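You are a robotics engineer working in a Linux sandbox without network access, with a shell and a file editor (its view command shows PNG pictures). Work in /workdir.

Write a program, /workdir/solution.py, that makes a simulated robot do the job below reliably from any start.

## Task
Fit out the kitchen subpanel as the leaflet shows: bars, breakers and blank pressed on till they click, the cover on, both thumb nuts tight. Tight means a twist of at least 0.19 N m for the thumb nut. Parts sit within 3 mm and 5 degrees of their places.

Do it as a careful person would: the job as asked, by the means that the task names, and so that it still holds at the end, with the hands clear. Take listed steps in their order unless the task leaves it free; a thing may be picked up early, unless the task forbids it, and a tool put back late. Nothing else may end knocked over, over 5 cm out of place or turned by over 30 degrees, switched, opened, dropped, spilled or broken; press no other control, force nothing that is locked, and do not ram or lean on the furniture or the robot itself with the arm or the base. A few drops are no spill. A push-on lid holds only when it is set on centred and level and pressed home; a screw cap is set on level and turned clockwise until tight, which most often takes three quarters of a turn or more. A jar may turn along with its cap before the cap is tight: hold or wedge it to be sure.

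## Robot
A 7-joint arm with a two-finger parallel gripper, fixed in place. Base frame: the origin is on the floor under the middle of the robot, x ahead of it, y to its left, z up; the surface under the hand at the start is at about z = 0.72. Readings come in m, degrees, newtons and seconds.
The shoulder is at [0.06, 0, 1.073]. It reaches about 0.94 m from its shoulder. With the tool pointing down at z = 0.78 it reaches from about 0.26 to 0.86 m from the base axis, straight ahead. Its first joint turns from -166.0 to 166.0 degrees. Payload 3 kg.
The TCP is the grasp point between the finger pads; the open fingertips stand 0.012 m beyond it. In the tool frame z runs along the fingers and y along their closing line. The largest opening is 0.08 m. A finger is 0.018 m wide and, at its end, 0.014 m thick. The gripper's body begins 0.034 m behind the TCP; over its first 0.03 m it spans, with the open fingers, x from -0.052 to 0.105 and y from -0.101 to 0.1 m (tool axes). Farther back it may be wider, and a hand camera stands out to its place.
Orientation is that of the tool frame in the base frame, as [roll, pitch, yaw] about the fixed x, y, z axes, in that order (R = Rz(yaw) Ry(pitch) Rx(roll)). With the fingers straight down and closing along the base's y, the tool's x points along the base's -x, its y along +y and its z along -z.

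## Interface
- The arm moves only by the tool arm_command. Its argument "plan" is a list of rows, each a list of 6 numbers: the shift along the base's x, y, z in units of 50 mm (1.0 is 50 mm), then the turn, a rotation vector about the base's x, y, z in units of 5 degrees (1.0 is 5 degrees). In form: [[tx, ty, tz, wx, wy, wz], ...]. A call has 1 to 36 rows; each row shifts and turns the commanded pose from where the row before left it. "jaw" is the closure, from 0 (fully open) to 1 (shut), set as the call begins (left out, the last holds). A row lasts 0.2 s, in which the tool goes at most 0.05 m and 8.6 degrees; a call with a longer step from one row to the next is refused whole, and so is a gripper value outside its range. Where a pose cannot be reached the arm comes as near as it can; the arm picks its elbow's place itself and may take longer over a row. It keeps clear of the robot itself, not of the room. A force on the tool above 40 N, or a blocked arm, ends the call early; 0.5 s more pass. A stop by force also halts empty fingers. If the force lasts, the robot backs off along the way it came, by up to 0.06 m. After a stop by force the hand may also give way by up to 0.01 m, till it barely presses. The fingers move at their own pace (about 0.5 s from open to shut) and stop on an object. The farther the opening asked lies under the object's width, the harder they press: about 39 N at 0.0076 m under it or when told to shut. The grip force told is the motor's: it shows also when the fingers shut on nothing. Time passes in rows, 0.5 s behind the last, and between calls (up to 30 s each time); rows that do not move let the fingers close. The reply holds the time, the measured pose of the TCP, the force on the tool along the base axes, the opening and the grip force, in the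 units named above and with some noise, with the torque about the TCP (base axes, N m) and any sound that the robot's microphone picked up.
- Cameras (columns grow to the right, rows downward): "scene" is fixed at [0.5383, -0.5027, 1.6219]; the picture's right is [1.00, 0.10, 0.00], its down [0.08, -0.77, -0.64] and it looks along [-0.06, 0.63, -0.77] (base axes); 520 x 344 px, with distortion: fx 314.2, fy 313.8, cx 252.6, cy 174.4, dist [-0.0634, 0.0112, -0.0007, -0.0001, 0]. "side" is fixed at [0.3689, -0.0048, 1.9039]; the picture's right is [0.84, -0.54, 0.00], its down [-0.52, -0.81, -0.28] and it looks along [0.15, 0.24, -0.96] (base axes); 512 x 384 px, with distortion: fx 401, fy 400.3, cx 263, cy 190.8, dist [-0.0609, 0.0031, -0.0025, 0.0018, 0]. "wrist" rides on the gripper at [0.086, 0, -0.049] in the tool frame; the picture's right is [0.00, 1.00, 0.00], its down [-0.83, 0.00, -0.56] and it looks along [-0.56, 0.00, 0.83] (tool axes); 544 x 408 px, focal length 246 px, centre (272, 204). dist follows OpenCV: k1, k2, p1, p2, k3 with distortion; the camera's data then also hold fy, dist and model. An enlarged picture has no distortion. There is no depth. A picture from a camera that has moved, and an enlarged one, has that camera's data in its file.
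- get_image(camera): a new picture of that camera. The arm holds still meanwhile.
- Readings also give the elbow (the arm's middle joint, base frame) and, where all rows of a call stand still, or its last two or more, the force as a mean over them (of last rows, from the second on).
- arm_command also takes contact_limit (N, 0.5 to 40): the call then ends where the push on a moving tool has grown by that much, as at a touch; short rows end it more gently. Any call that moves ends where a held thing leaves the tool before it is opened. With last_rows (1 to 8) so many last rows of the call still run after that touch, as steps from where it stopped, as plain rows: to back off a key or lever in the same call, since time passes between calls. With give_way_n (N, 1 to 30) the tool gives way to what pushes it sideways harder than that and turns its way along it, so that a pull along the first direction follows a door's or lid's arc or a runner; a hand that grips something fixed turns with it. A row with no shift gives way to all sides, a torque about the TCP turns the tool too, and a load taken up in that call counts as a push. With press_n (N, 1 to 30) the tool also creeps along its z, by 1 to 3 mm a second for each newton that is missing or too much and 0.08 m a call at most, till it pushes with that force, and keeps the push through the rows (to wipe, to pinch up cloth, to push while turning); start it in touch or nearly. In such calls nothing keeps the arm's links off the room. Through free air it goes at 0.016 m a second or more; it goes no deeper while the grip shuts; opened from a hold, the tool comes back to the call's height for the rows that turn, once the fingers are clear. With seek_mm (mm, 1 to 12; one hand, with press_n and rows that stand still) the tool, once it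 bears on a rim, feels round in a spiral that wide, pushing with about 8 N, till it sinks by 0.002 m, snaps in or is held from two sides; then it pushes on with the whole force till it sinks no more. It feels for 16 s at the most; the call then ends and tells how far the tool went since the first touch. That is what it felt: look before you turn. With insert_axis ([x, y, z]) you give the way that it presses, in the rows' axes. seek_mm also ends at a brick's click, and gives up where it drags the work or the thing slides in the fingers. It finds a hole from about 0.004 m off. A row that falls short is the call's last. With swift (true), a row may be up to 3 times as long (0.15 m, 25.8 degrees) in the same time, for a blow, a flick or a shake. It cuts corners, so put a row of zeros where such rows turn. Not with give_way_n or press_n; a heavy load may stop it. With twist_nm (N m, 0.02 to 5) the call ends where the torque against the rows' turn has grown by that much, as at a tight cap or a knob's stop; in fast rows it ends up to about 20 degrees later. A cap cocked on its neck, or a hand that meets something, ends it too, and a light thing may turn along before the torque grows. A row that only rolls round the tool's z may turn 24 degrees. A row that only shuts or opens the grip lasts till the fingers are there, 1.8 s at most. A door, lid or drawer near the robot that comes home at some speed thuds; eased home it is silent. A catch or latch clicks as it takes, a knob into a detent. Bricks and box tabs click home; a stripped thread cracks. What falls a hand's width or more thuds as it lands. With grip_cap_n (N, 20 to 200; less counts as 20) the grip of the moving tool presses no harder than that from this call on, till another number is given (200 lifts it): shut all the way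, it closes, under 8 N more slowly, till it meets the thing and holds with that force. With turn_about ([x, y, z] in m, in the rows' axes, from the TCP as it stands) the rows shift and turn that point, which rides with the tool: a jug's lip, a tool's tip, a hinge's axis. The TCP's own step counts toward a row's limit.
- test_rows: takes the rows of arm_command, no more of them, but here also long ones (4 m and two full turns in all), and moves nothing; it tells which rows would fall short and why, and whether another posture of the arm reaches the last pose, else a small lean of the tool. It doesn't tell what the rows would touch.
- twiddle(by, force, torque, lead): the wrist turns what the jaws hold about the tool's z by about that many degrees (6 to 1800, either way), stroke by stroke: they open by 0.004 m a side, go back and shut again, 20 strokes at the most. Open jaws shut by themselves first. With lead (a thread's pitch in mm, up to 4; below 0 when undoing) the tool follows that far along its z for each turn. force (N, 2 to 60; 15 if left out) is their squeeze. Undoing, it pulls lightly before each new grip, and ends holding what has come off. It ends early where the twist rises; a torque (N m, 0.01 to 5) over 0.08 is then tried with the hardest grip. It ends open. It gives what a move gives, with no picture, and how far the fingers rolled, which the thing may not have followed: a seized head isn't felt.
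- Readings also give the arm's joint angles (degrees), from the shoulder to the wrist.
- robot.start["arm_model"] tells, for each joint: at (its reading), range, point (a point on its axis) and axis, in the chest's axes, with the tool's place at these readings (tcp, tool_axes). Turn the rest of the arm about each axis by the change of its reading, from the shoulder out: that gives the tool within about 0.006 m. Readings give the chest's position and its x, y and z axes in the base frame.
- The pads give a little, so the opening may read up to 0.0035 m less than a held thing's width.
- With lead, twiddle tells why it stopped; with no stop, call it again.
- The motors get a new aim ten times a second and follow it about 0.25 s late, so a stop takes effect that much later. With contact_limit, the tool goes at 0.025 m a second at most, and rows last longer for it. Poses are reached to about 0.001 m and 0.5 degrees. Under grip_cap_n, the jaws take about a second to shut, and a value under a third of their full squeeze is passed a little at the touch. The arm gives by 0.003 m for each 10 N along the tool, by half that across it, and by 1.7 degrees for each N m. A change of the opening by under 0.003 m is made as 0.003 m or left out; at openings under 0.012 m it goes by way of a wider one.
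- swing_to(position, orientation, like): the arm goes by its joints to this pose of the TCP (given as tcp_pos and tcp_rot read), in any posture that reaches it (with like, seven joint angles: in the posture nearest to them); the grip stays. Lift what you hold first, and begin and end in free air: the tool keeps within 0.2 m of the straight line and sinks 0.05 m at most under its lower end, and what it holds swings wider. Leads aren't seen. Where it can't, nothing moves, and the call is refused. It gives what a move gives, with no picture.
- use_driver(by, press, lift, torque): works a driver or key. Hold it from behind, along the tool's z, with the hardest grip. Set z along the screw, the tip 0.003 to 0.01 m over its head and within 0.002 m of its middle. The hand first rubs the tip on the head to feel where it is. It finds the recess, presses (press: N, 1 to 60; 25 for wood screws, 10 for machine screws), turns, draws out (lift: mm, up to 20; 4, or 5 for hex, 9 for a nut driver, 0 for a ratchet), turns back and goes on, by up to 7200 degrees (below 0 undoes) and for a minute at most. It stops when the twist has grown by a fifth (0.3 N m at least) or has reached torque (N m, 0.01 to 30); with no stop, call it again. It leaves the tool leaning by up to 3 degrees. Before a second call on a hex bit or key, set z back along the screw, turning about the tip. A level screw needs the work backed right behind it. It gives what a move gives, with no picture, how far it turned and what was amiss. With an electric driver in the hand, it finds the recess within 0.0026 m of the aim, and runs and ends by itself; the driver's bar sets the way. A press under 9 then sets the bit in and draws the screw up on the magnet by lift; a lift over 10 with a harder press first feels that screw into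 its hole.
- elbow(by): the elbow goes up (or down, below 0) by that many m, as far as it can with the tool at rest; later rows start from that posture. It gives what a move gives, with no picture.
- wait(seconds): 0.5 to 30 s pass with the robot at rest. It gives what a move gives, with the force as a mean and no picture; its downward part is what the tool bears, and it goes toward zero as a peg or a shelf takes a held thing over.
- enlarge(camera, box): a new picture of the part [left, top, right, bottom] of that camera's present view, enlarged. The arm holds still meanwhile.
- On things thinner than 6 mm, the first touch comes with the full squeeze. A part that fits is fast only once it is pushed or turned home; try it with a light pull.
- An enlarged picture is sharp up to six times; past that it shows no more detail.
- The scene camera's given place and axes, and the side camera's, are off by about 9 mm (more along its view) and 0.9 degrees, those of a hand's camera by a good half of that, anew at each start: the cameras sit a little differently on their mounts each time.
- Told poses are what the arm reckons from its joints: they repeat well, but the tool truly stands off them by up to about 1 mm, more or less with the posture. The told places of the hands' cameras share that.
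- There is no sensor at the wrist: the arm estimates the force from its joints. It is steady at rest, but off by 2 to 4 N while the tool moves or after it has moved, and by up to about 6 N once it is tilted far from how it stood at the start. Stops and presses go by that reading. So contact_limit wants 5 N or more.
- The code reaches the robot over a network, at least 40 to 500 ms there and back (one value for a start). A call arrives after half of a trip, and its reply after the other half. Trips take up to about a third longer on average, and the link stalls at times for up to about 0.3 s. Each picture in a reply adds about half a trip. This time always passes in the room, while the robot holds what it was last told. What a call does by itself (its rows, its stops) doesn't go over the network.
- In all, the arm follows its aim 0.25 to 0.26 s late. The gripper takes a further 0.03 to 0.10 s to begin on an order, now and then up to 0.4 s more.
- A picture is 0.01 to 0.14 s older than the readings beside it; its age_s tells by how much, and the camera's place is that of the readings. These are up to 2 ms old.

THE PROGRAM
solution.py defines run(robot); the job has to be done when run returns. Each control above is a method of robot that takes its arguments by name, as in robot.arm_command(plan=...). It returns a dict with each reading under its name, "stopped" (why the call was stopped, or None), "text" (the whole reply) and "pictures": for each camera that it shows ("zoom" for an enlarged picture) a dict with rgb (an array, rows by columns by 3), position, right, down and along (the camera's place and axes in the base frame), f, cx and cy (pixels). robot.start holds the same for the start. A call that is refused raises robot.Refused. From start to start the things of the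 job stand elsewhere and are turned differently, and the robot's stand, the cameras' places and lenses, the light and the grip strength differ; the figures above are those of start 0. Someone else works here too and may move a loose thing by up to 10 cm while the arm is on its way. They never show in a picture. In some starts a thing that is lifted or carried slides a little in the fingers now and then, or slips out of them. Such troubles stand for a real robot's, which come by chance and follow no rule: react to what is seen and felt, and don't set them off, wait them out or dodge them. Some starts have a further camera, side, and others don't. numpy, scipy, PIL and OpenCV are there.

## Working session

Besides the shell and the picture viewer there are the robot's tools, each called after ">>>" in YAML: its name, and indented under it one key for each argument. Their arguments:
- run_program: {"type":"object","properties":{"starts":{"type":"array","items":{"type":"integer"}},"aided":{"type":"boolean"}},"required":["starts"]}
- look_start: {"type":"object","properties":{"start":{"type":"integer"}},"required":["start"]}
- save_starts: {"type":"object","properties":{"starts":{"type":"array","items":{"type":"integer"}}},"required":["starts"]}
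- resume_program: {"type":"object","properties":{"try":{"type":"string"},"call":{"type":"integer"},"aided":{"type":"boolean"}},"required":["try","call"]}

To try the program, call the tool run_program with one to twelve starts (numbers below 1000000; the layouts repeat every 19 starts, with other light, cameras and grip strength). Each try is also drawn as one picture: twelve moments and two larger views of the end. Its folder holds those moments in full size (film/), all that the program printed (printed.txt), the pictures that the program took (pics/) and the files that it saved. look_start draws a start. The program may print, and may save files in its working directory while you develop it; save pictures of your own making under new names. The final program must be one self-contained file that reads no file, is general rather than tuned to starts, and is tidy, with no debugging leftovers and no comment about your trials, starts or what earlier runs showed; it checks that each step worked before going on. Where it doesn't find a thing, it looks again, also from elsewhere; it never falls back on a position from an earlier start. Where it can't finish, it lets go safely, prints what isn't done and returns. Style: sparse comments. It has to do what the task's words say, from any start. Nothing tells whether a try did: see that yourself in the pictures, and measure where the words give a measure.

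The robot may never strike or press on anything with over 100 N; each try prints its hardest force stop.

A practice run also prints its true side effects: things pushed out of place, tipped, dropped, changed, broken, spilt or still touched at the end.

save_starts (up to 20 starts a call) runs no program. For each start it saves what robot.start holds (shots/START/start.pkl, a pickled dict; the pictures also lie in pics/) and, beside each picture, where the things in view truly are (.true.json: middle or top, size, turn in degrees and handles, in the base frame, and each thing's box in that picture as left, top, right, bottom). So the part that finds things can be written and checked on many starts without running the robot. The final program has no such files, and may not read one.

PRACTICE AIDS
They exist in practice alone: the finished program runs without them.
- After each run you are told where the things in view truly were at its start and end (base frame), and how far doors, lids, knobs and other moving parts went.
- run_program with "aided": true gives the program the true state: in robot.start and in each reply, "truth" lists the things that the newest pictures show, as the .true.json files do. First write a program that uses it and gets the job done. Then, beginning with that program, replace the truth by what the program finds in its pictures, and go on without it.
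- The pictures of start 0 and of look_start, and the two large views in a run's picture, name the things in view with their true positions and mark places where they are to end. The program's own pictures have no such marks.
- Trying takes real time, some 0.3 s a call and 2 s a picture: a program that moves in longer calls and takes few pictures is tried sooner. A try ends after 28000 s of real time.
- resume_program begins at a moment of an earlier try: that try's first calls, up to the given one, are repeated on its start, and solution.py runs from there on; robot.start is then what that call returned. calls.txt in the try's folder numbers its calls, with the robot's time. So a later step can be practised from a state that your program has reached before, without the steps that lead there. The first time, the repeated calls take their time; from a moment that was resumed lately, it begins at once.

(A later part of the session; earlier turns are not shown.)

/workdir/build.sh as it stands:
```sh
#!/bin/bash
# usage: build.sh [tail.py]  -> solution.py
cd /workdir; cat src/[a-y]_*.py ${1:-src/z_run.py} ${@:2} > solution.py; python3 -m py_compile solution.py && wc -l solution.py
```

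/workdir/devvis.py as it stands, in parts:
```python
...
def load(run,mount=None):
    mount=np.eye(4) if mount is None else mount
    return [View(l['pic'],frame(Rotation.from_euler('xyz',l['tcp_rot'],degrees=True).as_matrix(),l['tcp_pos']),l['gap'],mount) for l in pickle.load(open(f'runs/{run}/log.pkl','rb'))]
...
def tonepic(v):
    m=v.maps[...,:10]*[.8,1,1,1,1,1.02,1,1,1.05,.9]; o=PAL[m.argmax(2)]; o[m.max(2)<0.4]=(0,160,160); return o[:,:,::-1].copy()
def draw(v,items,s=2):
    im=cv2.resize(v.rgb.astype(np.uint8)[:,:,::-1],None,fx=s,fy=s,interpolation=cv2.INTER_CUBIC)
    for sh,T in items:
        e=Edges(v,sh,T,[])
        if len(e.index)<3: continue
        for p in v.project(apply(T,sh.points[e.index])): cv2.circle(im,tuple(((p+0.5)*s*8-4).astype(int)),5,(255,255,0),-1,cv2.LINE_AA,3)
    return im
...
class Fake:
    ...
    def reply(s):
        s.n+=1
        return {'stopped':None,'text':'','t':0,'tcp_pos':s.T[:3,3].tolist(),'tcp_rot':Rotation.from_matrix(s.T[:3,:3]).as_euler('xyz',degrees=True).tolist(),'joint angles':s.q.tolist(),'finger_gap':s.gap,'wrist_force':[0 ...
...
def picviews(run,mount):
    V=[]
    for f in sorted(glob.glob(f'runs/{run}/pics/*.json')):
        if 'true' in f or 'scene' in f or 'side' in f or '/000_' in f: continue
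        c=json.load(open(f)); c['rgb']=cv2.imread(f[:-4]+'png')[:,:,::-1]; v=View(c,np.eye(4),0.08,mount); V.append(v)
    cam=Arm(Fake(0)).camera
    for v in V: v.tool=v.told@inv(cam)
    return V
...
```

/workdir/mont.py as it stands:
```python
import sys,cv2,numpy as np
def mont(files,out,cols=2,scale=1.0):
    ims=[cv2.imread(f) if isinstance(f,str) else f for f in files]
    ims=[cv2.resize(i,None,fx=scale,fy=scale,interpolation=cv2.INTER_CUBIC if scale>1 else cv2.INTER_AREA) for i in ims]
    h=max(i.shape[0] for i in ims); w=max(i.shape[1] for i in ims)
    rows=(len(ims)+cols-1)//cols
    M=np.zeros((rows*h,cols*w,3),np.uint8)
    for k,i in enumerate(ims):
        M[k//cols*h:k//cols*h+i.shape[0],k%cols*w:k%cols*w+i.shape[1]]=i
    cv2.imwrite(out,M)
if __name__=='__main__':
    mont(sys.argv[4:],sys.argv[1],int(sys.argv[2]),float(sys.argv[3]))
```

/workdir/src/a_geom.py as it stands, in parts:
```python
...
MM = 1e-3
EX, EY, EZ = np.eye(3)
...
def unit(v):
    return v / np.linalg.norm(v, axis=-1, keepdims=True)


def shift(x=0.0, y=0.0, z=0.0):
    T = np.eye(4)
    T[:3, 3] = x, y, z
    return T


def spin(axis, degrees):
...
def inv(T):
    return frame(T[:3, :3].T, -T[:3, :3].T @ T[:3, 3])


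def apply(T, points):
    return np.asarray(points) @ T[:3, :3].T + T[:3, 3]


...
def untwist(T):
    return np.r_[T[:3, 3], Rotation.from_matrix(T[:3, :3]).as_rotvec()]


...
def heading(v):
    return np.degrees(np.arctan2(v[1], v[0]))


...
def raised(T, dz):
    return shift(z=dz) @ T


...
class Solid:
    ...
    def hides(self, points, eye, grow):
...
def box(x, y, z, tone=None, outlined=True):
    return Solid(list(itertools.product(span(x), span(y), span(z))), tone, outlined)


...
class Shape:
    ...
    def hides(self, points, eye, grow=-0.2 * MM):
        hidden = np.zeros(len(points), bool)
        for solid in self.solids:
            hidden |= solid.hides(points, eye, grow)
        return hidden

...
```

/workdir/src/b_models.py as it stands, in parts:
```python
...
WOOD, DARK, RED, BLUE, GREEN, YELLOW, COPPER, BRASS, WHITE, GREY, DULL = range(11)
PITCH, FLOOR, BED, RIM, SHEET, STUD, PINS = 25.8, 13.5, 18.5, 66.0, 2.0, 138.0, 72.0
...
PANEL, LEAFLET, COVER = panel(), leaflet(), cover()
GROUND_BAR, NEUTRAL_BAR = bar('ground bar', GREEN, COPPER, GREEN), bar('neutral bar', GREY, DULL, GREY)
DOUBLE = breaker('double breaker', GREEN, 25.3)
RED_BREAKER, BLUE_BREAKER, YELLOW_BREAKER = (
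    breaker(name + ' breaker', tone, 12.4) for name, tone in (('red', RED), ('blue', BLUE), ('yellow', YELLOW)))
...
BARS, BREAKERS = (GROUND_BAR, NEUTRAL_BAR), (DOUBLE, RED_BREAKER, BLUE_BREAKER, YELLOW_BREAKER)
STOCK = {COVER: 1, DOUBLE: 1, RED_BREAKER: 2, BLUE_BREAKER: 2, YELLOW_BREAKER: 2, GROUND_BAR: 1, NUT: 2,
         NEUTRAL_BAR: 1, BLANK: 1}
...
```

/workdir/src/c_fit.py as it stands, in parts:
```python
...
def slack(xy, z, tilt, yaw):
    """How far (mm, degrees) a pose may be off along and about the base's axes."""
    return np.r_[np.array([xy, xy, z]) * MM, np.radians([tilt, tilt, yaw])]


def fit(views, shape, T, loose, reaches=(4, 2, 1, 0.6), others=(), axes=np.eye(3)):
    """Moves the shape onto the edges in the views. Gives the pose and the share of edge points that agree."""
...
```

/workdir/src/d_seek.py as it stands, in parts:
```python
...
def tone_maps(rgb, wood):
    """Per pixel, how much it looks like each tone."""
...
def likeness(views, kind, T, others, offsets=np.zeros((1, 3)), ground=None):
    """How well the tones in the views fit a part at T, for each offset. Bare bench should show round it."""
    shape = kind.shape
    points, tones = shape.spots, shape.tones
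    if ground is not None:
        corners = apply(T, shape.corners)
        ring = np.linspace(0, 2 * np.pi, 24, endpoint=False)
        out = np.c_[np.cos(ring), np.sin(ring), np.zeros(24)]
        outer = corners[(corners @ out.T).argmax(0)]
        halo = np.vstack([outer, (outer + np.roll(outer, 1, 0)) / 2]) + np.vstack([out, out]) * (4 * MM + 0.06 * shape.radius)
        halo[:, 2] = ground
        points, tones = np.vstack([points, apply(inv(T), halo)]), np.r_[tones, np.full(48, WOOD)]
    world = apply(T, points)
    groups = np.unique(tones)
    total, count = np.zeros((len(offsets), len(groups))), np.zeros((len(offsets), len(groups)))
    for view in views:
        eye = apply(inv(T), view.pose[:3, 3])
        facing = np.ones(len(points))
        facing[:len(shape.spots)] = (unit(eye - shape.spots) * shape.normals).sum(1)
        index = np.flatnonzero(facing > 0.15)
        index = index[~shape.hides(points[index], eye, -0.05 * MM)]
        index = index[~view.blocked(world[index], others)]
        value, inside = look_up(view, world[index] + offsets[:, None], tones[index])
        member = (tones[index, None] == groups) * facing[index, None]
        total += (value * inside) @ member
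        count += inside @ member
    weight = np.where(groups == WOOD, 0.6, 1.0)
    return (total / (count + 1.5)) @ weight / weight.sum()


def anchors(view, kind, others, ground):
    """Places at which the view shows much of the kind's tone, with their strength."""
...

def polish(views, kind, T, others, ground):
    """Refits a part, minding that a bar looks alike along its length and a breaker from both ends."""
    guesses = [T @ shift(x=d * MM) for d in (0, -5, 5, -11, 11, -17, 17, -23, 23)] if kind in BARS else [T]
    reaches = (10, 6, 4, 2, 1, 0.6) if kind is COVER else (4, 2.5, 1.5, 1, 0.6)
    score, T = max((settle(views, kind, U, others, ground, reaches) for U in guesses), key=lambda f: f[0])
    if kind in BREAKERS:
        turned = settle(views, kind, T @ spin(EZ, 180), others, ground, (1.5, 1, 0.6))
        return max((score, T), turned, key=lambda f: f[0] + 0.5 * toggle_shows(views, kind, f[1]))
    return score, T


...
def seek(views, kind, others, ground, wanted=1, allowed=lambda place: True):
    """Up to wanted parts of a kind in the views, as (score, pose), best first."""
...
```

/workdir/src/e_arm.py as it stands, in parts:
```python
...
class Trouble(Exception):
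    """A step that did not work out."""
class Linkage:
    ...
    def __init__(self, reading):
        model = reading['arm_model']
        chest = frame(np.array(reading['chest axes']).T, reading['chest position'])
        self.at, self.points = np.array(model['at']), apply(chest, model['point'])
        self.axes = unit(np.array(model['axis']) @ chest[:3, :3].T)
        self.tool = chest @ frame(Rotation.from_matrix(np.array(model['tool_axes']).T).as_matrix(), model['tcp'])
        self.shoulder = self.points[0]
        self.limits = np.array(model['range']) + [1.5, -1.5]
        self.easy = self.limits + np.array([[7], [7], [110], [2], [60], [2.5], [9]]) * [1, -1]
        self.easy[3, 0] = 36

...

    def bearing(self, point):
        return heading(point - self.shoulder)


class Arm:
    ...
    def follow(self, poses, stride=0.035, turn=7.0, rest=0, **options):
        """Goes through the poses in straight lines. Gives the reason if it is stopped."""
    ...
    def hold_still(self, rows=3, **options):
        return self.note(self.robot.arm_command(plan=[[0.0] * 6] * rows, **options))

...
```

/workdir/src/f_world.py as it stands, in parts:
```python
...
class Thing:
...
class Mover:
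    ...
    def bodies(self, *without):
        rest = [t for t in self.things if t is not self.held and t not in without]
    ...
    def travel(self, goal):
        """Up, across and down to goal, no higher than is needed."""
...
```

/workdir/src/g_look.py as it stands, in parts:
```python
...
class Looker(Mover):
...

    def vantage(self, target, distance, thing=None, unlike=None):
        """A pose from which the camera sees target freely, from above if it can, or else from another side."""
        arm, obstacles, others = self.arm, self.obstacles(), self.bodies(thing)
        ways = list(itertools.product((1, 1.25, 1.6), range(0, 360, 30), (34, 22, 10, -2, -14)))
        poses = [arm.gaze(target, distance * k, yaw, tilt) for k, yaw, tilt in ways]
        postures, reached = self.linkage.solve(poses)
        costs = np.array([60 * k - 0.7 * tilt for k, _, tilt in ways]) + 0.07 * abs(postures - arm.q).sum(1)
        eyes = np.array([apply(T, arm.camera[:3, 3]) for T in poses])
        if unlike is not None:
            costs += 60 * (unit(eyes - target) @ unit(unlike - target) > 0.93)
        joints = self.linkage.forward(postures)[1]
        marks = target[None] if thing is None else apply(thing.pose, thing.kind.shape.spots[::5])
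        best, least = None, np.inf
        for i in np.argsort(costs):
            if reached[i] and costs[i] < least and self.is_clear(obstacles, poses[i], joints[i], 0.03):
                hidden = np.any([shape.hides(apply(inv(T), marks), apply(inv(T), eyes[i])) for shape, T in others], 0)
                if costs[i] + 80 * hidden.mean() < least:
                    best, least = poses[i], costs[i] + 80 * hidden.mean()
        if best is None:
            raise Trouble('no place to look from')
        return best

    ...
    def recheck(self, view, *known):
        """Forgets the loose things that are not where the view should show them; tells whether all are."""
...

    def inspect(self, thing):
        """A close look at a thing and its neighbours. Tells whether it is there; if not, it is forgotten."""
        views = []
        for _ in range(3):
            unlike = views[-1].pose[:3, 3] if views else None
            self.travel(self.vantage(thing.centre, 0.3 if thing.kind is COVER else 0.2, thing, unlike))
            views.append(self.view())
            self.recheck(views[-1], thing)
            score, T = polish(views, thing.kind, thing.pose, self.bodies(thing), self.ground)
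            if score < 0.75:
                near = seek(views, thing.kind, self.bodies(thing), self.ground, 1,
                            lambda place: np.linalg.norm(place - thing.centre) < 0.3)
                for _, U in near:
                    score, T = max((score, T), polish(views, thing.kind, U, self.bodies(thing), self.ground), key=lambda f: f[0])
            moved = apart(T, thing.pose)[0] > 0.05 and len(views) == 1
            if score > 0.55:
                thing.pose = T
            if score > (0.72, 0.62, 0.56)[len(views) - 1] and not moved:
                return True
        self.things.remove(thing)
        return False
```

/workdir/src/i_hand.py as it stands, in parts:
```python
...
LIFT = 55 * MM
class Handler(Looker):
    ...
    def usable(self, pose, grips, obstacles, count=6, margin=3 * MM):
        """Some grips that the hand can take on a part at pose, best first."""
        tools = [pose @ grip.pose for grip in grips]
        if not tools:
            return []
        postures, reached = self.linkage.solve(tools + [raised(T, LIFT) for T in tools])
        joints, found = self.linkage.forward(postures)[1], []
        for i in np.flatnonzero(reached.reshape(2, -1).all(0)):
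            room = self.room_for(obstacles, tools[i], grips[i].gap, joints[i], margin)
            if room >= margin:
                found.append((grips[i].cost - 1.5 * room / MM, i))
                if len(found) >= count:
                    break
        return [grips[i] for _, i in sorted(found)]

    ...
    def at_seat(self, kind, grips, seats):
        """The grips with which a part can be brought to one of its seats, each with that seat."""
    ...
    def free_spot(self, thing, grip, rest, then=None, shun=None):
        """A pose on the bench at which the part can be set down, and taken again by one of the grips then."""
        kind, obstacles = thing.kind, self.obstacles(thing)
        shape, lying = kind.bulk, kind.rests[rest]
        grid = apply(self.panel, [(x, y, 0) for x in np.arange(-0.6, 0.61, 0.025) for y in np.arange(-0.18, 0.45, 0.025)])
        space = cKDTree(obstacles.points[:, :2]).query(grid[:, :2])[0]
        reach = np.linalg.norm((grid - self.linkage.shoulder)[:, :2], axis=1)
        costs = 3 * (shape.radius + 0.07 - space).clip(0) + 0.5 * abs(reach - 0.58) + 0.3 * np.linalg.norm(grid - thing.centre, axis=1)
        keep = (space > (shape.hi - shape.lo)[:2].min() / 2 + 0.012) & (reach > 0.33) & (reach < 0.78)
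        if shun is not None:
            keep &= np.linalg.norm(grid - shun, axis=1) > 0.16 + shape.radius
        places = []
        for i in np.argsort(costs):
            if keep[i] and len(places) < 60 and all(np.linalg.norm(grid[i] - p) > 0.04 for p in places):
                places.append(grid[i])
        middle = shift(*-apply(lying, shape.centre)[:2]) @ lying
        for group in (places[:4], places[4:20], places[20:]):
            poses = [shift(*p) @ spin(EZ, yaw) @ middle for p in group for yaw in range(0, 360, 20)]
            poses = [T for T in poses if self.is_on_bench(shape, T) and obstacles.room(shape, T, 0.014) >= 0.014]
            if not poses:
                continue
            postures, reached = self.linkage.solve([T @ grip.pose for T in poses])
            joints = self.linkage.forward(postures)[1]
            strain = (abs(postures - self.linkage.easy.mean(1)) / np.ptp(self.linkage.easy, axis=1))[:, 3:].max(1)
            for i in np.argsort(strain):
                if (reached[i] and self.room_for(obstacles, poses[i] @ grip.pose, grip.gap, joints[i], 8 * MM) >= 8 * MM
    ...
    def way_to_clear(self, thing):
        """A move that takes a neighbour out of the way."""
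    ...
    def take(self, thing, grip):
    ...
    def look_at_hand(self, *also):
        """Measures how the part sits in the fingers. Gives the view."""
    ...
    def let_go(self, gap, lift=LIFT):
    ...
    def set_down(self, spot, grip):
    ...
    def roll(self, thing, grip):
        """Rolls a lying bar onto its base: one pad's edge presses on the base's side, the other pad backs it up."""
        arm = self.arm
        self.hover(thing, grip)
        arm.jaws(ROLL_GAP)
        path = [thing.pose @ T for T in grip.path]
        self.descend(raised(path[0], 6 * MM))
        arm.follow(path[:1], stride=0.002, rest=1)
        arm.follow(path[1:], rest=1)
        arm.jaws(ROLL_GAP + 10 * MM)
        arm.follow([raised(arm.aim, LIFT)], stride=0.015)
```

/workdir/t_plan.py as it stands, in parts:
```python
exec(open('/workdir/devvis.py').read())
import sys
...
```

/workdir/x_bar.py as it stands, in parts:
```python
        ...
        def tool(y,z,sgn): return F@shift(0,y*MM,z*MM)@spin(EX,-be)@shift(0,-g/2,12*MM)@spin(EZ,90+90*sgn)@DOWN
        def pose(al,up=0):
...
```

```bash
cd /workdir; python3 - <<'EOF'
p='src/e_arm.py'; s=open(p).read()
s=s.replace("[[7], [7], [110], [2], [60], [2.5], [9]]","[[7], [7], [110], [2], [60], [2.5], [4]]")
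s=s.replace('''    def bearing(self, point):''','''    def strain(self, postures):
        """How far (degrees) postures come within 20 degrees of the ends of the joints' ranges."""
        return (20 - np.minimum(postures - self.limits[:, 0], self.limits[:, 1] - postures)).clip(0).sum(-1)

    def bearing(self, point):''')
open(p,'w').write(s)
p='src/i_hand.py'; s=open(p).read()
s=s.replace("found.append((grips[i].cost - 1.5 * room / MM, i))","found.append((grips[i].cost - 1.5 * room / MM + self.linkage.strain(postures[i]), i))")
open(p,'w').write(s)
EOF
cat > src/j_job.py <<'EOF'


# ---------------------------------------------------------------- the job

class Fitter(Handler):
    """Fits the parts into the panel."""

    def plan(self, kind, seats):
        loose = [t for t in self.things if t.kind is kind and not t.fitted]
        loose.sort(key=lambda t: (t.rest > 0, t is not self.current))
        for way in (self.next_move, self.awkward_move, lambda t, _: self.way_to_clear(t)):
            for thing in loose:
                move = way(thing, seats)
                if move:
                    return move
        raise Trouble(f'the {kind.name} cannot be got at')

    def fetch(self, kind, seats):
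        """Takes a part upright, regripping as needed. Gives the grip."""
        seen = None
        for _ in range(16):
            thing, grip, spot = self.plan(kind, seats)
            self.current = thing
            if thing is not seen:
                seen = thing if self.inspect(thing) else None
            elif spot is not None:
                self.take(thing, grip)
                self.set_down(spot, grip)
                seen = None
            elif thing.rest:
                self.roll(thing, grip)
                seen = None
            else:
                self.take(thing, grip)
                return grip
        raise Trouble(f'the {kind.name} would not stand up')

    def sight(self, seat):
        """The tool pose that brings the held part to its seat, from one picture of both."""
        near = apply(self.panel @ seat, box(70, 60, 1).corners)
        view = self.look_at_hand(near)
        others = self.bodies()[1:] + [(self.held.kind.shape, self.arm.tool @ self.in_hand)]
        panel, agreement = fit([view], PANEL.shape, self.panel, slack(2, 0.2, 0.01, 0.2), (2, 1.2, 0.8, 0.6), others)
        self.local = panel if agreement > 0.4 else self.panel
        self.panel_agreement = agreement
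        return self.local @ seat @ inv(self.in_hand)
EOF
cat > x_lib.py <<'EOF'

import pickle,time
np.set_printoptions(suppress=True,linewidth=160,precision=4)
def tw(T): return (untwist(T)*[1e3,1e3,1e3,57.3,57.3,57.3]).round(1)
def dump(name,views,**k):
    pickle.dump(dict(views=[dict(rgb=v.rgb.astype(np.uint8),f=v.f,middle=v.middle,told=v.told,tool=v.tool,gap=v.gap) for v in views],**k),open(name+'.pkl','wb'))
KINDS={k.name:k for k in list(STOCK)+[LEAFLET]}
def restore(j,s):
    L=pickle.load(open(f'/workdir/lay/{s}.pkl','rb')); j.panel=L['panel']; j.arm.mount[:]=L['mount']; j.wood=L['wood']
    j.things=[Thing(KINDS[n],T) for n,T in L['things']]
def pick(j,name,i=0): return [t for t in j.things if t.kind.name.startswith(name)][i]
def trace(cls,name,fmt):
    f=getattr(cls,name)
    def g(self,*a,**k):
        try: r=f(self,*a,**k)
        except Trouble as e:
            print(f'  {name}: TROUBLE {e}'); raise
        o=fmt(self,r,*a)
        if o: print(f'  {name}',o)
        return r
    setattr(cls,name,g)
def where(j,t): return f"{t.kind.name[:3]} {(apply(inv(j.panel),t.centre)[:2]*1e3).round()} rest{t.rest}"
EOF
cat > x_ins.py <<'EOF'
trace(Looker,'inspect',lambda j,r,t:f'{r} {where(j,t)}')
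trace(Handler,'take',lambda j,r,t,g:f'tilt {np.degrees(np.arccos(-j.arm.tool[2,2])):.0f} w {g.width*1e3:.1f} gap {j.arm.gap*1e3:.1f} grip {j.arm.reply["grip_force"]} F {j.arm.force}')
trace(Handler,'set_down',lambda j,r,s,g:f'tilt {np.degrees(np.arccos(-j.arm.tool[2,2])):.0f} ag {j.agreement:.2f} inhand {tw(j.in_hand@g.pose)}')
trace(Handler,'roll',lambda j,r,t,g:'done')
def run(robot):
    j=Fitter(robot); restore(j,0); a=j.arm; j.current=None; j.agreement=0
    def say(tag): print('   ',tag,tw(inv(j.local@seat)@a.tool@j.in_hand)[:3],'aim z',tw(inv(j.local@seat)@a.aim@j.in_hand)[2],a.force.round(1),[l for l in a.reply['text'].split('\n') if not l.startswith(('t:','tcp_','wrist_','finger_','grip_','joint','elbow','chest'))])
    sl=lambda i:shift((i-5)*PITCH*MM,0,BED*MM); two=lambda T:[T,T@spin(EZ,180)]
    for kind,seats in [(GROUND_BAR,two(shift(0,-.072,.0135))),(NEUTRAL_BAR,two(shift(0,.072,.0135))),(DOUBLE,[sl(1.5)]),(RED_BREAKER,[sl(3)]),(BLUE_BREAKER,[sl(4)])]:
        print(kind.name); W=[j.panel@s for s in seats]
        g=j.fetch(kind,W); seat=inv(j.panel)@j.at_seat(kind,[g],W)[g]
        aside=shift(0 if kind in BARS else .0025)
        j.travel(raised(j.panel@aside@seat@inv(j.in_hand),.08))
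        for h in (.014,):
            goal=j.sight(aside@seat); print(f'    hand {j.agreement:.2f}',tw(j.in_hand@g.pose),f'panel {j.panel_agreement:.2f}',tw(inv(j.panel)@j.local))
            a.follow([raised(goal,.075),raised(goal,h)],contact_limit=8)
        goal=j.sight(seat); print(f'    hand {j.agreement:.2f}',tw(j.in_hand@g.pose),f'panel {j.panel_agreement:.2f}',tw(inv(j.panel)@j.local))
        a.follow([raised(goal,.013)],rest=1); say('over')
        a.follow([raised(goal,-.003)],stride=.0015,contact_limit=6); say('touch')
        for n in (12,28):
            a.hold_still(6,press_n=n); say(f'press{n}')
        a.aim=a.tool; a.hold_still(3); say('rest')
        t=j.held; j.let_go(g.width+.008,.08); t.fitted=True
EOF
./build.sh x_lib.py x_ins.py
```

```text
1496 solution.py
```

>>> run_program:
  starts: [0]

```text
start 0: the program crashed; ended at 97 s after 57 calls; force stops 0; side effects: none; picture: runs/016_start0/film.png
truly, at the start (base frame, m): subpanel cover middle [0.798, 0.002, 0.737], turned -57.0 degrees; neutral bar middle [0.277, 0.646, 0.728], turned -178.0 degrees; ground bar middle [0.174, 0.471, 0.728], turned -140.0 degrees; double breaker middle [0.545, 0.647, 0.745], turned -55.0 degrees; red breaker middle [0.62, 0.386, 0.754], turned 37.0 degrees; blue breaker middle [0.455, 0.519, 0.732], turned 157.0 degrees; yellow breaker middle [0.375, 0.183, 0.732], turned -106.0 degrees; yellow breaker middle [0.573, 0.489, 0.732], turned 165.0 degrees; red breaker middle [0.133, 0.593, 0.732], turned 142.0 degrees; blue breaker middle [0.256, 0.349, 0.732], turned -147.0 degrees; thumb nut middle [0.188, 0.385, 0.728], turned 110.0 degrees; thumb nut middle [0.53, 0.075, 0.728], turned -146.0 degrees; filler blank middle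 [0.368, 0.381, 0.732], turned 126.0 degrees
truly, at the end (base frame, m): subpanel cover middle [0.798, 0.002, 0.737], turned -57.0 degrees; neutral bar middle [0.279, 0.633, 0.73], turned -179.0 degrees; ground bar middle [0.494, 0.211, 0.746], turned -45.0 degrees; double breaker middle [0.545, 0.647, 0.745], turned -55.0 degrees; red breaker middle [0.62, 0.386, 0.754], turned 37.0 degrees; blue breaker middle [0.455, 0.519, 0.732], turned 157.0 degrees; yellow breaker middle [0.375, 0.183, 0.732], turned -106.0 degrees; yellow breaker middle [0.573, 0.489, 0.732], turned 165.0 degrees; red breaker middle [0.133, 0.593, 0.732], turned 142.0 degrees; blue breaker middle [0.256, 0.349, 0.732], turned -147.0 degrees; thumb nut middle [0.188, 0.385, 0.728], turned 110.0 degrees; thumb nut middle [0.53, 0.075, 0.728], turned -146.0 degrees; filler blank middle [0.368, 0.381, 0.732], turned 126.0 degrees
ground bar
  inspect True gro [-410. -112.] rest1
  roll done
  inspect True gro [-397. -113.] rest0
  take tilt 0 w 11.6 gap 11.2 grip 39.2 F [ 0.7  0.7 -0.9]
    hand 0.77 [ 0.1 -0.1 -0.5 -0.2  1.  -0.4] panel 0.83 [-0.7  0.5  0.1  0.   0.   0. ]
    hand 0.81 [ 0.2 -0.1 -0.6 -0.2  0.6 -0.3] panel 0.87 [-0.4  0.7  0.1 -0.   0.  -0.1]
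    over [-0.1  0.3 13.2] aim z 13.0 [ 0.7  1.4 -0.2] []
    touch [0.3 0.3 1.3] aim z 1.3 [0.2 1.1 1.6] ["stopped in row 11: the force on the tool changed by as much as was asked; the commanded pose now lies on the row's line, as far along as the tool got"]
    press12 [ 0.1 -0.3  0.1] aim z 1.3 [-2.9 -0.4 10. ] ['mean force: [-2.87, -0.42, 10.02]', 'heard: snap']
    press28 [ 0.1 -0.2  0.1] aim z 1.3 [-7.9 -3.  26.1] ['mean force: [-7.92, -2.99, 26.1]']
    rest [ 0.1 -0.2  0.1] aim z 0.1 [-8.2 -3.2 27.3] ['mean force: [-8.25, -3.19, 27.34]']
neutral bar
  inspect True neu [-461.   86.] rest1
  roll done
  inspect False neu [-460.   86.] rest1
Traceback (most recent call last):
  File "solution.py", line 1484, in run
    g=j.fetch(kind,W); seat=inv(j.panel)@j.at_seat(kind,[g],W)[g]
  File "solution.py", line 1427, in fetch
    thing, grip, spot = self.plan(kind, seats)
                        ~~~~~~~~~^^^^^^^^^^^^^
  File "solution.py", line 1421, in plan
    raise Trouble(f'the {kind.name} cannot be got at')
<run_path>.Trouble: the neutral bar cannot be got at
```

```bash
cd /workdir; ls runs/016_start0/pics | grep png | tr '\n' ' '; cat > showp.py <<'EOF'
exec(open('/workdir/devvis.py').read())
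import sys
fs=sorted(f for f in glob.glob(f'/workdir/runs/{sys.argv[1]}/pics/*.png') if 'scene' not in f and 'side' not in f)
ims=[]
for i in eval(sys.argv[4]):
    im=cv2.resize(cv2.imread(fs[i]),(544,408)); cv2.putText(im,fs[i].split('/')[-1][:-4]+f' #{i%len(fs)}',(3,22),0,0.7,(0,255,255),2); ims.append(im)
mont(ims,'/workdir/v/a.png',int(sys.argv[2]),float(sys.argv[3])); print(len(fs))
EOF
python3 showp.py 016_start0 3 0.85 "[4,6,-4,-3,-2,-1]"
```

```text
000_scene.png 000_side.png 000_wrist.png 002_wrist.png 006_wrist.png 018_wrist.png 020_wrist.png 024_wrist.png 035_zoom.png 038_zoom.png 052_wrist.png 056_wrist.png 067_wrist.png 070_wrist.png 072_wrist.png 13
```

View /workdir/v/a.png

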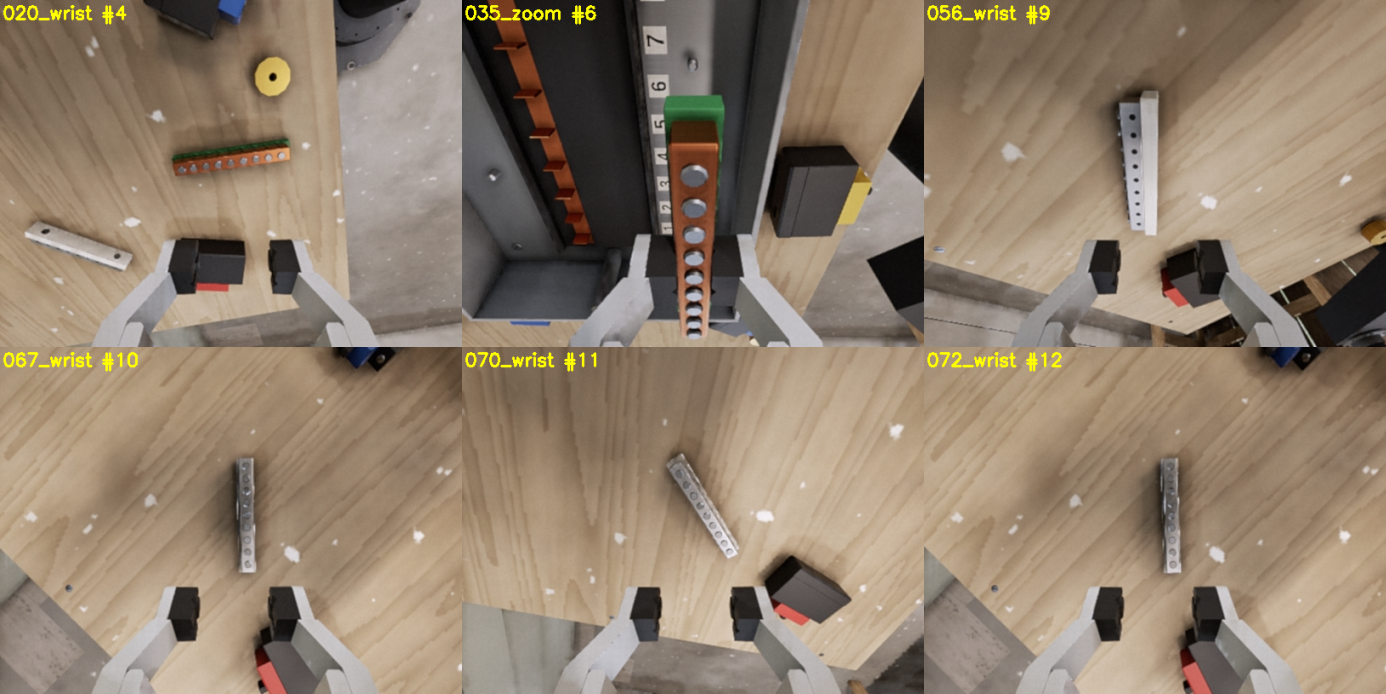

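```bash
cd /workdir; cat > t1.py <<'EOF'
exec(open('/workdir/devvis.py').read())
L=pickle.load(open('lay/0.pkl','rb')); V=picviews('016_start0',L['mount'])[-3:]
for v in V: v.maps=tone_maps(v.rgb,L['wood']); v.gap=.033
g=L['panel'][2,3]
T=shift(.279,.633,g)@spin(EZ,-179)
for vs in ([V[0]],[V[1]],V):
    s,U=polish(vs,NEUTRAL_BAR,T,[],g); print(round(s,2),tw(U),likeness(vs,NEUTRAL_BAR,U,[],ground=g))
    print('   ',[(round(s,2),tw(U)) for s,U in seek(vs,NEUTRAL_BAR,[],g,1,lambda p:np.linalg.norm(p-T[:3,3])<.3)])
print([(round(a[0],2),a[2].round(3)) for a in sorted(anchors(V[0],NEUTRAL_BAR,[],g),key=lambda a:-a[0])[:14]])
mont([draw(V[0],[(NEUTRAL_BAR.shape,U)],1),tonepic(V[0]),tonepic(V[1])],'v/a.png',3,0.8)
EOF
python3 t1.py
```

```text
0.52 [ 279.65  632.3   719.53    0.      0.02 -179.15] [0.4622]
    [(np.float64(0.48), array([ 281.78,  620.45,  728.77,    0.43, -137.31, -116.04]))]
0.63 [ 280.29  632.31  719.59    0.01   -0.03 -178.81] [0.5233]
    [(np.float64(0.51), array([251.24, 631.72, 719.63,   0.  ,  -0.  ,   1.16]))]
0.56 [ 279.59  632.33  719.46    0.      0.   -178.82] [0.4962]
    [(np.float64(0.53), array([ 277.07,  621.29,  728.71,    1.14, -137.02, -115.79]))]
[(np.float32(0.57), array([0.244, 0.592, 0.74 ])), (np.float32(0.54), array([0.238, 0.632, 0.74 ])), (np.float32(0.43), array([0.322, 0.635, 0.74 ])), (np.float32(0.42), array([0.255, 0.632, 0.74 ])), (np.float32(0.4), array([0.282, 0.634, 0.74 ])), (np.float32(0.39), array([0.267, 0.632, 0.74 ])), (np.float32(0.36), array([0.3  , 0.634, 0.74 ])), (np.float32(0.31), array([0.26 , 0.478, 0.74 ])), (np.float32(0.21), array([0.141, 0.439, 0.74 ])), (np.float32(0.2), array([0.293, 0.72 , 0.74 ]))]
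```

View /workdir/v/a.png

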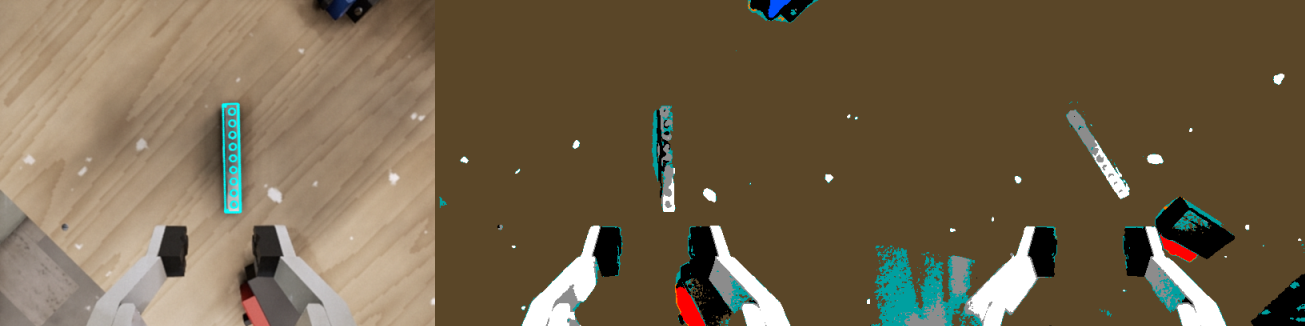

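```bash
cd /workdir; python3 - <<'EOF'
p='src/d_seek.py'; s=open(p).read()
s=s.replace('''    return (total / (count + 1.5)) @ weight / weight.sum()
''','''    shown = count / (count + 1.5) if kind in BARS else np.ones_like(count)
    return (total / (count + 1.5)) @ weight / ((0.3 + 0.7 * shown) @ weight)
''')
s=s.replace('''    guesses = [T @ shift(x=d * MM) for d in (0, -5, 5, -11, 11, -17, 17, -23, 23)] if kind in BARS else [T]
''','''    guesses = [T]
    if kind in BARS:
        middle = shift(*apply(T, kind.shape.centre)[:2], ground) @ spin(EZ, heading(T[:3, 0]))
        guesses = [middle @ shift(x=d * MM) @ spin(EZ, yaw) @ centred(kind, rest)
                   for d in (0, -5, 5, -11, 11, -17, 17, -23, 23) for rest, yaw in ((0, 0), (1, 0), (1, 180))]
''')
s=s.replace('''def polish(''','''def centred(kind, rest):
    """A part in one of its rests with its middle over the origin."""
    return shift(*-apply(kind.rests[rest], kind.shape.centre)[:2]) @ kind.rests[rest]


def polish(''')
open(p,'w').write(s)
p='src/i_hand.py'; s=open(p).read()
s=s.replace('''        middle = shift(*-apply(lying, shape.centre)[:2]) @ lying
''','')
s=s.replace("@ spin(EZ, yaw) @ middle for p","@ spin(EZ, yaw) @ centred(kind, rest) for p")
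s=s.replace("shape, lying = kind.bulk, kind.rests[rest]","shape = kind.bulk")
s=s.replace('''        arm.follow([raised(arm.aim, LIFT)], stride=0.015)
''','''        arm.follow([raised(arm.aim, LIFT)], stride=0.015)
        thing.pose = thing.pose @ inv(thing.kind.rests[1]) @ shift(y=4 * MM)
''')
open(p,'w').write(s)
p='x_ins.py'; s=open(p).read()
s=s.replace("        a.aim=a.tool; a.hold_still(3); say('rest')\n","        a.aim=raised(a.tool,-a.force[2]*.0003); a.follow([a.tool],rest=3); say('rest')\n")
s=s.replace("for n in (12,28):\n            a.hold_still(6,press_n=n); say(f'press{n}')","for n in (10,18,28):\n            a.hold_still(6,press_n=n); say(f'press{n}')\n            if 'snap' in a.reply['text']: break")
s=s.replace("not l.startswith((","not l.startswith(('mean',").replace("[l for l in","[l[:60] for l in")
open(p,'w').write(s)
EOF
python3 t1.py | head -6; ./build.sh x_lib.py x_ins.py
```

```text
0.64 [ 279.65  632.3   719.53    0.      0.02 -179.15] [0.6484]
    [(np.float64(0.61), array([ 278.94,  636.84,  719.43,   -0.01,    0.06, -178.56]))]
0.76 [ 280.29  632.31  719.59    0.01   -0.03 -178.81] [0.7357]
    [(np.float64(0.61), array([251.24, 631.72, 719.63,   0.  ,  -0.  ,   1.16]))]
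0.69 [ 279.59  632.33  719.46    0.      0.   -178.82] [0.6849]
    [(np.float64(0.68), array([ 279.57,  632.33,  719.35,    0.  ,    0.01, -178.83]))]
1507 solution.py
```

>>> run_program:
  starts: [0]

```text
start 0: the program crashed; ended at 100 s after 57 calls; force stops 0; side effects: none; picture: runs/017_start0/film.png
truly, at the start (base frame, m): subpanel cover middle [0.798, 0.002, 0.737], turned -57.0 degrees; neutral bar middle [0.277, 0.646, 0.728], turned -178.0 degrees; ground bar middle [0.174, 0.471, 0.728], turned -140.0 degrees; double breaker middle [0.545, 0.647, 0.745], turned -55.0 degrees; red breaker middle [0.62, 0.386, 0.754], turned 37.0 degrees; blue breaker middle [0.455, 0.519, 0.732], turned 157.0 degrees; yellow breaker middle [0.375, 0.183, 0.732], turned -106.0 degrees; yellow breaker middle [0.573, 0.489, 0.732], turned 165.0 degrees; red breaker middle [0.133, 0.593, 0.732], turned 142.0 degrees; blue breaker middle [0.256, 0.349, 0.732], turned -147.0 degrees; thumb nut middle [0.188, 0.385, 0.728], turned 110.0 degrees; thumb nut middle [0.53, 0.075, 0.728], turned -146.0 degrees; filler blank middle [0.368, 0.381, 0.732], turned 126.0 degrees
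truly, at the end (base frame, m): subpanel cover middle [0.798, 0.002, 0.737], turned -57.0 degrees; neutral bar middle [0.278, 0.632, 0.73], turned -178.0 degrees; ground bar middle [0.494, 0.211, 0.746], turned -45.0 degrees; double breaker middle [0.545, 0.647, 0.745], turned -55.0 degrees; red breaker middle [0.62, 0.386, 0.754], turned 37.0 degrees; blue breaker middle [0.455, 0.519, 0.732], turned 157.0 degrees; yellow breaker middle [0.375, 0.183, 0.732], turned -106.0 degrees; yellow breaker middle [0.573, 0.489, 0.732], turned 165.0 degrees; red breaker middle [0.133, 0.593, 0.732], turned 142.0 degrees; blue breaker middle [0.256, 0.349, 0.732], turned -147.0 degrees; thumb nut middle [0.188, 0.385, 0.728], turned 110.0 degrees; thumb nut middle [0.53, 0.075, 0.728], turned -146.0 degrees; filler blank middle [0.368, 0.381, 0.732], turned 126.0 degrees
ground bar
  inspect True gro [-410. -112.] rest1
  roll done
  inspect True gro [-398. -114.] rest0
  take tilt 0 w 11.6 gap 11.2 grip 38.9 F [ 1.   0.7 -1. ]
    hand 0.76 [-0.9 -0.   0.6  0.   0.9 -0.1] panel 0.82 [-0.7  0.5  0.1  0.   0.   0. ]
    hand 0.81 [-0.9 -0.   0.6  0.1  0.8 -0.3] panel 0.83 [-0.4  0.8  0.1 -0.   0.  -0.1]
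    over [-0.4  0.  13. ] aim z 13.0 [0.8 0.6 0.2] []
    touch [ 0.1 -0.1  1.4] aim z 1.4 [0.7 0.9 2.1] ['stopped in row 11: the force on the tool changed by as much ']
    press10 [0.6 0.1 0.9] aim z 1.4 [-1.2 -0.3  8.6] []
    press18 [ 0.2 -0.3 -0.1] aim z 1.4 [-4.2 -1.7 16.7] ['heard: snap']
    rest [ 0.2 -0.3 -0.1] aim z -0.1 [0.4 0.2 3.7] []
neutral bar
  inspect True neu [-461.   86.] rest1
  roll done
  inspect False neu [-449.   76.] rest0
Traceback (most recent call last):
  File "solution.py", line 1494, in run
    g=j.fetch(kind,W); seat=inv(j.panel)@j.at_seat(kind,[g],W)[g]
  File "solution.py", line 1437, in fetch
    thing, grip, spot = self.plan(kind, seats)
                        ~~~~~~~~~^^^^^^^^^^^^^
  File "solution.py", line 1431, in plan
    raise Trouble(f'the {kind.name} cannot be got at')
<run_path>.Trouble: the neutral bar cannot be got at
```

```bash
cd /workdir; sed -i 's/016_start0/017_start0/; s/\[V\[0\]\],\[V\[1\]\],V)/[V[0]],[V[1]],[V[2]],V)/' t1.py; python3 t1.py | head -8; python3 showp.py 017_start0 3 0.7 "[-3,-2,-1]"
```

```text
0.62 [ 278.53  631.74  719.43    0.     -0.01 -178.35] [0.6935]
    [(np.float64(0.65), array([278.77, 630.46, 719.31,  -0.02,   0.02,   1.54]))]
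0.56 [278.24 642.37 728.77  99.59   2.03   1.72] [0.6523]
    [(np.float64(0.57), array([278.67, 641.5 , 728.73,  99.61,   0.31,   0.25]))]
0.63 [ 278.07  631.58  719.7     0.03   -0.03 -178.2 ] [0.6993]
    [(np.float64(0.62), array([278.  , 633.44, 719.64,  -0.03,   0.01, 179.6 ]))]
0.54 [ 279.31  623.99  728.6     2.93 -136.25 -115.12] [0.5605]
    [(np.float64(0.54), array([ 276.72,  623.85,  728.67,    2.75, -136.31, -115.16]))]
13
```

View /workdir/v/a.png

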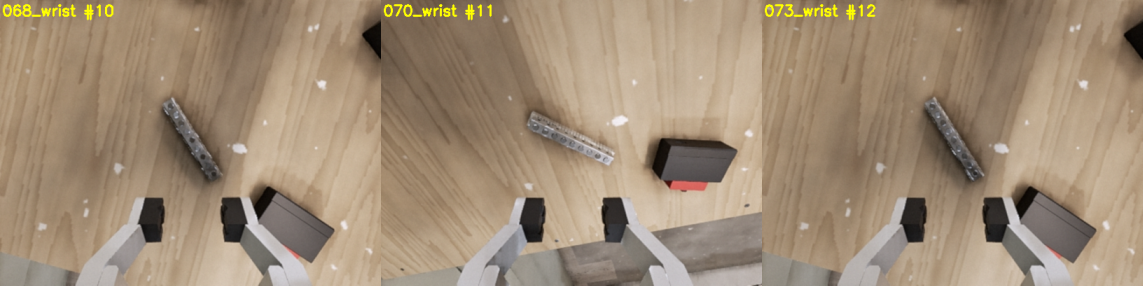

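```bash
cd /workdir; python3 -c "
import cv2,numpy as np
a=[cv2.resize(cv2.imread(f'runs/{f}')[y:y+130,x:x+160],None,fx=3,fy=3,interpolation=cv2.INTER_CUBIC) for f,x,y in (('017_start0/pics/068_wrist.png',190,130),('017_start0/pics/070_wrist.png',190,130),('016_start0/pics/070_wrist.png',200,120))]
cv2.imwrite('v/a.png',np.hstack(a))"
```

```text
(no output)
```

View /workdir/v/a.png

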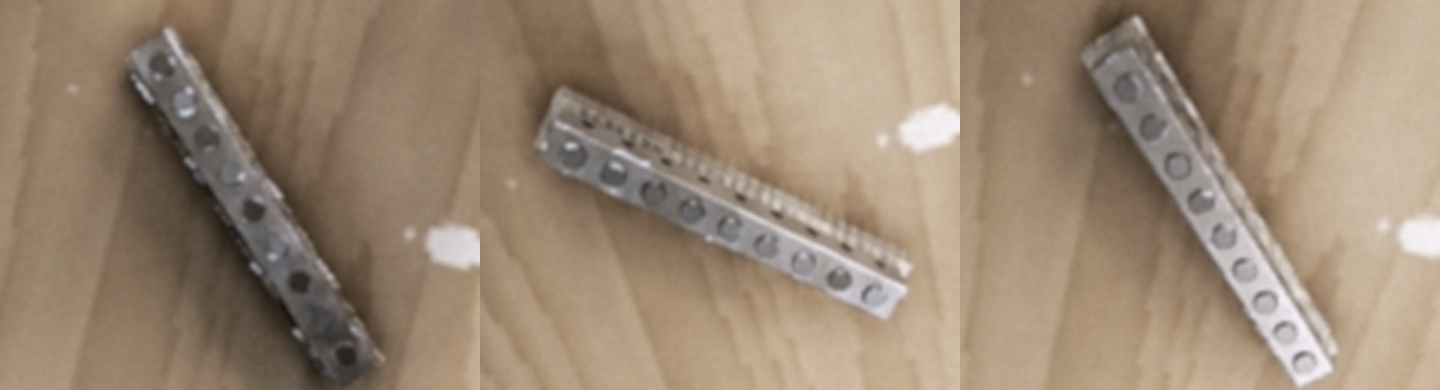

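```bash
cd /workdir; python3 - <<'EOF'
p='src/d_seek.py'; s=open(p).read()
s=s.replace('''    groups = np.unique(tones)
''','''    groups, mirrors = np.unique(tones), np.zeros(len(tones), bool)
    if kind is NEUTRAL_BAR:
        mirrors[:len(shape.spots)] = (shape.tones == DULL) & (shape.normals @ T[2, :3] < 0.5)
''')
s=s.replace("index = np.flatnonzero(facing > 0.15)\n        index = index[~shape.hides(points[index], eye, -0.05","index = np.flatnonzero((facing > 0.15) & ~mirrors)\n        index = index[~shape.hides(points[index], eye, -0.05")
open(p,'w').write(s)
p='src/g_look.py'; s=open(p).read()
s=s.replace("thing=None, unlike=None):","thing=None, unlike=()):")
s=s.replace('''        if unlike is not None:
            costs += 60 * (unit(eyes - target) @ unit(unlike - target) > 0.93)
''','''        for view in unlike:
            costs += 60 * (unit(eyes - target) @ unit(view.pose[:3, 3] - target) > 0.9)
''')
i=s.index("    def inspect(self")
s=s[:i]+'''    def inspect(self, thing):
        """A close look at a thing and its neighbours. Tells whether it is there; if not, it is forgotten."""
        kind, close = thing.kind, []
        for least in (0.72, 0.62, 0.56):
            self.travel(self.vantage(thing.centre, 0.3 if kind is COVER else 0.2, thing, close))
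            wide = self.view()
            self.recheck(wide, thing)
            others = self.bodies(thing)
            score, T = polish([wide], kind, thing.pose, others, self.ground)
            if score < 0.7:
                for _, U in seek([wide], kind, others, self.ground, 1, lambda p: np.linalg.norm(p - thing.centre) < 0.3):
                    score, T = max((score, T), polish([wide], kind, U, others, self.ground), key=lambda f: f[0])
            if score > 0.5 and np.linalg.norm(apply(T, kind.shape.centre) - thing.centre) > 0.03:
                thing.pose, close = T, []
                continue
            around = apply(T, kind.shape.centre) + box(1, 1, 0.4).corners / MM * (kind.shape.radius + 0.012)
            close.append(wide if kind is COVER else self.view(around))
            score, T = polish(close, kind, T, others, self.ground)
            if score > 0.55:
                thing.pose = T
            if score > least:
                return True
        self.things.remove(thing)
        return False
'''
open(p,'w').write(s)
EOF
cat >> x_lib.py <<'EOF'
class Counting:
    def __init__(s,r,n=0): s._r=r; s.n=n; s.start=r.start; s.Refused=r.Refused
    def __getattr__(s,k):
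        f=getattr(s._r,k)
        def g(**a):
            s.n+=1; return f(**a)
        return g
def save(j,tag):
    r=j.arm.robot
    pickle.dump(dict(n=r.n,start=r.start,aim=j.arm.aim,panel=j.panel,mount=j.arm.mount,wood=j.wood,things=[(t.kind.name,t.pose,t.fitted) for t in j.things],
        held=j.things.index(j.held) if j.held else None,in_hand=j.in_hand,width=getattr(j,'width',0),local=getattr(j,'local',None)),open(f'ck_{tag}.pkl','wb')); print('checkpoint',tag,r.n)
def resume(robot,path):
    L=pickle.load(open('/workdir/runs/'+path+'.pkl','rb')); r=Counting(robot,L['n']); r.start=L['start']; j=Fitter(r)
    j.arm.hold_still(1); j.arm.aim=L['aim']; j.panel=L['panel']; j.arm.mount[:]=L['mount']; j.wood=L['wood']; j.things=[]
    for n,T,f in L['things']: j.things.append(Thing(KINDS[n],T)); j.things[-1].fitted=f
    j.held=None if L['held'] is None else j.things[L['held']]; j.in_hand=L['in_hand']; j.width=L['width']; j.local=L['local']; j.current=None; j.agreement=0
    return j
def extra(a): return [l[:110] for l in a.reply['text'].split('\n') if not l.startswith(('mean','t:','tcp_','wrist_','finger_','grip_','joint','elbow','chest'))]
EOF
python3 - <<'EOF'
p='/workdir/x_ins.py'; s=open(p).read()
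s=s.replace("j=Fitter(robot);","j=Fitter(Counting(robot));").replace("(BLUE_BREAKER,[sl(4)])]","(BLUE_BREAKER,[sl(4)]),(YELLOW_BREAKER,[sl(6)]),(YELLOW_BREAKER,[sl(7)]),(RED_BREAKER,[sl(8)]),(BLUE_BREAKER,[sl(9)])]")
s+="        save(j,str(sum(t.fitted for t in j.things)))\n"
s=s.replace("say('over')","").replace("say('rest')","")
open(p,'w').write(s)
EOF
./build.sh x_lib.py x_ins.py
```

```text
1531 solution.py
```

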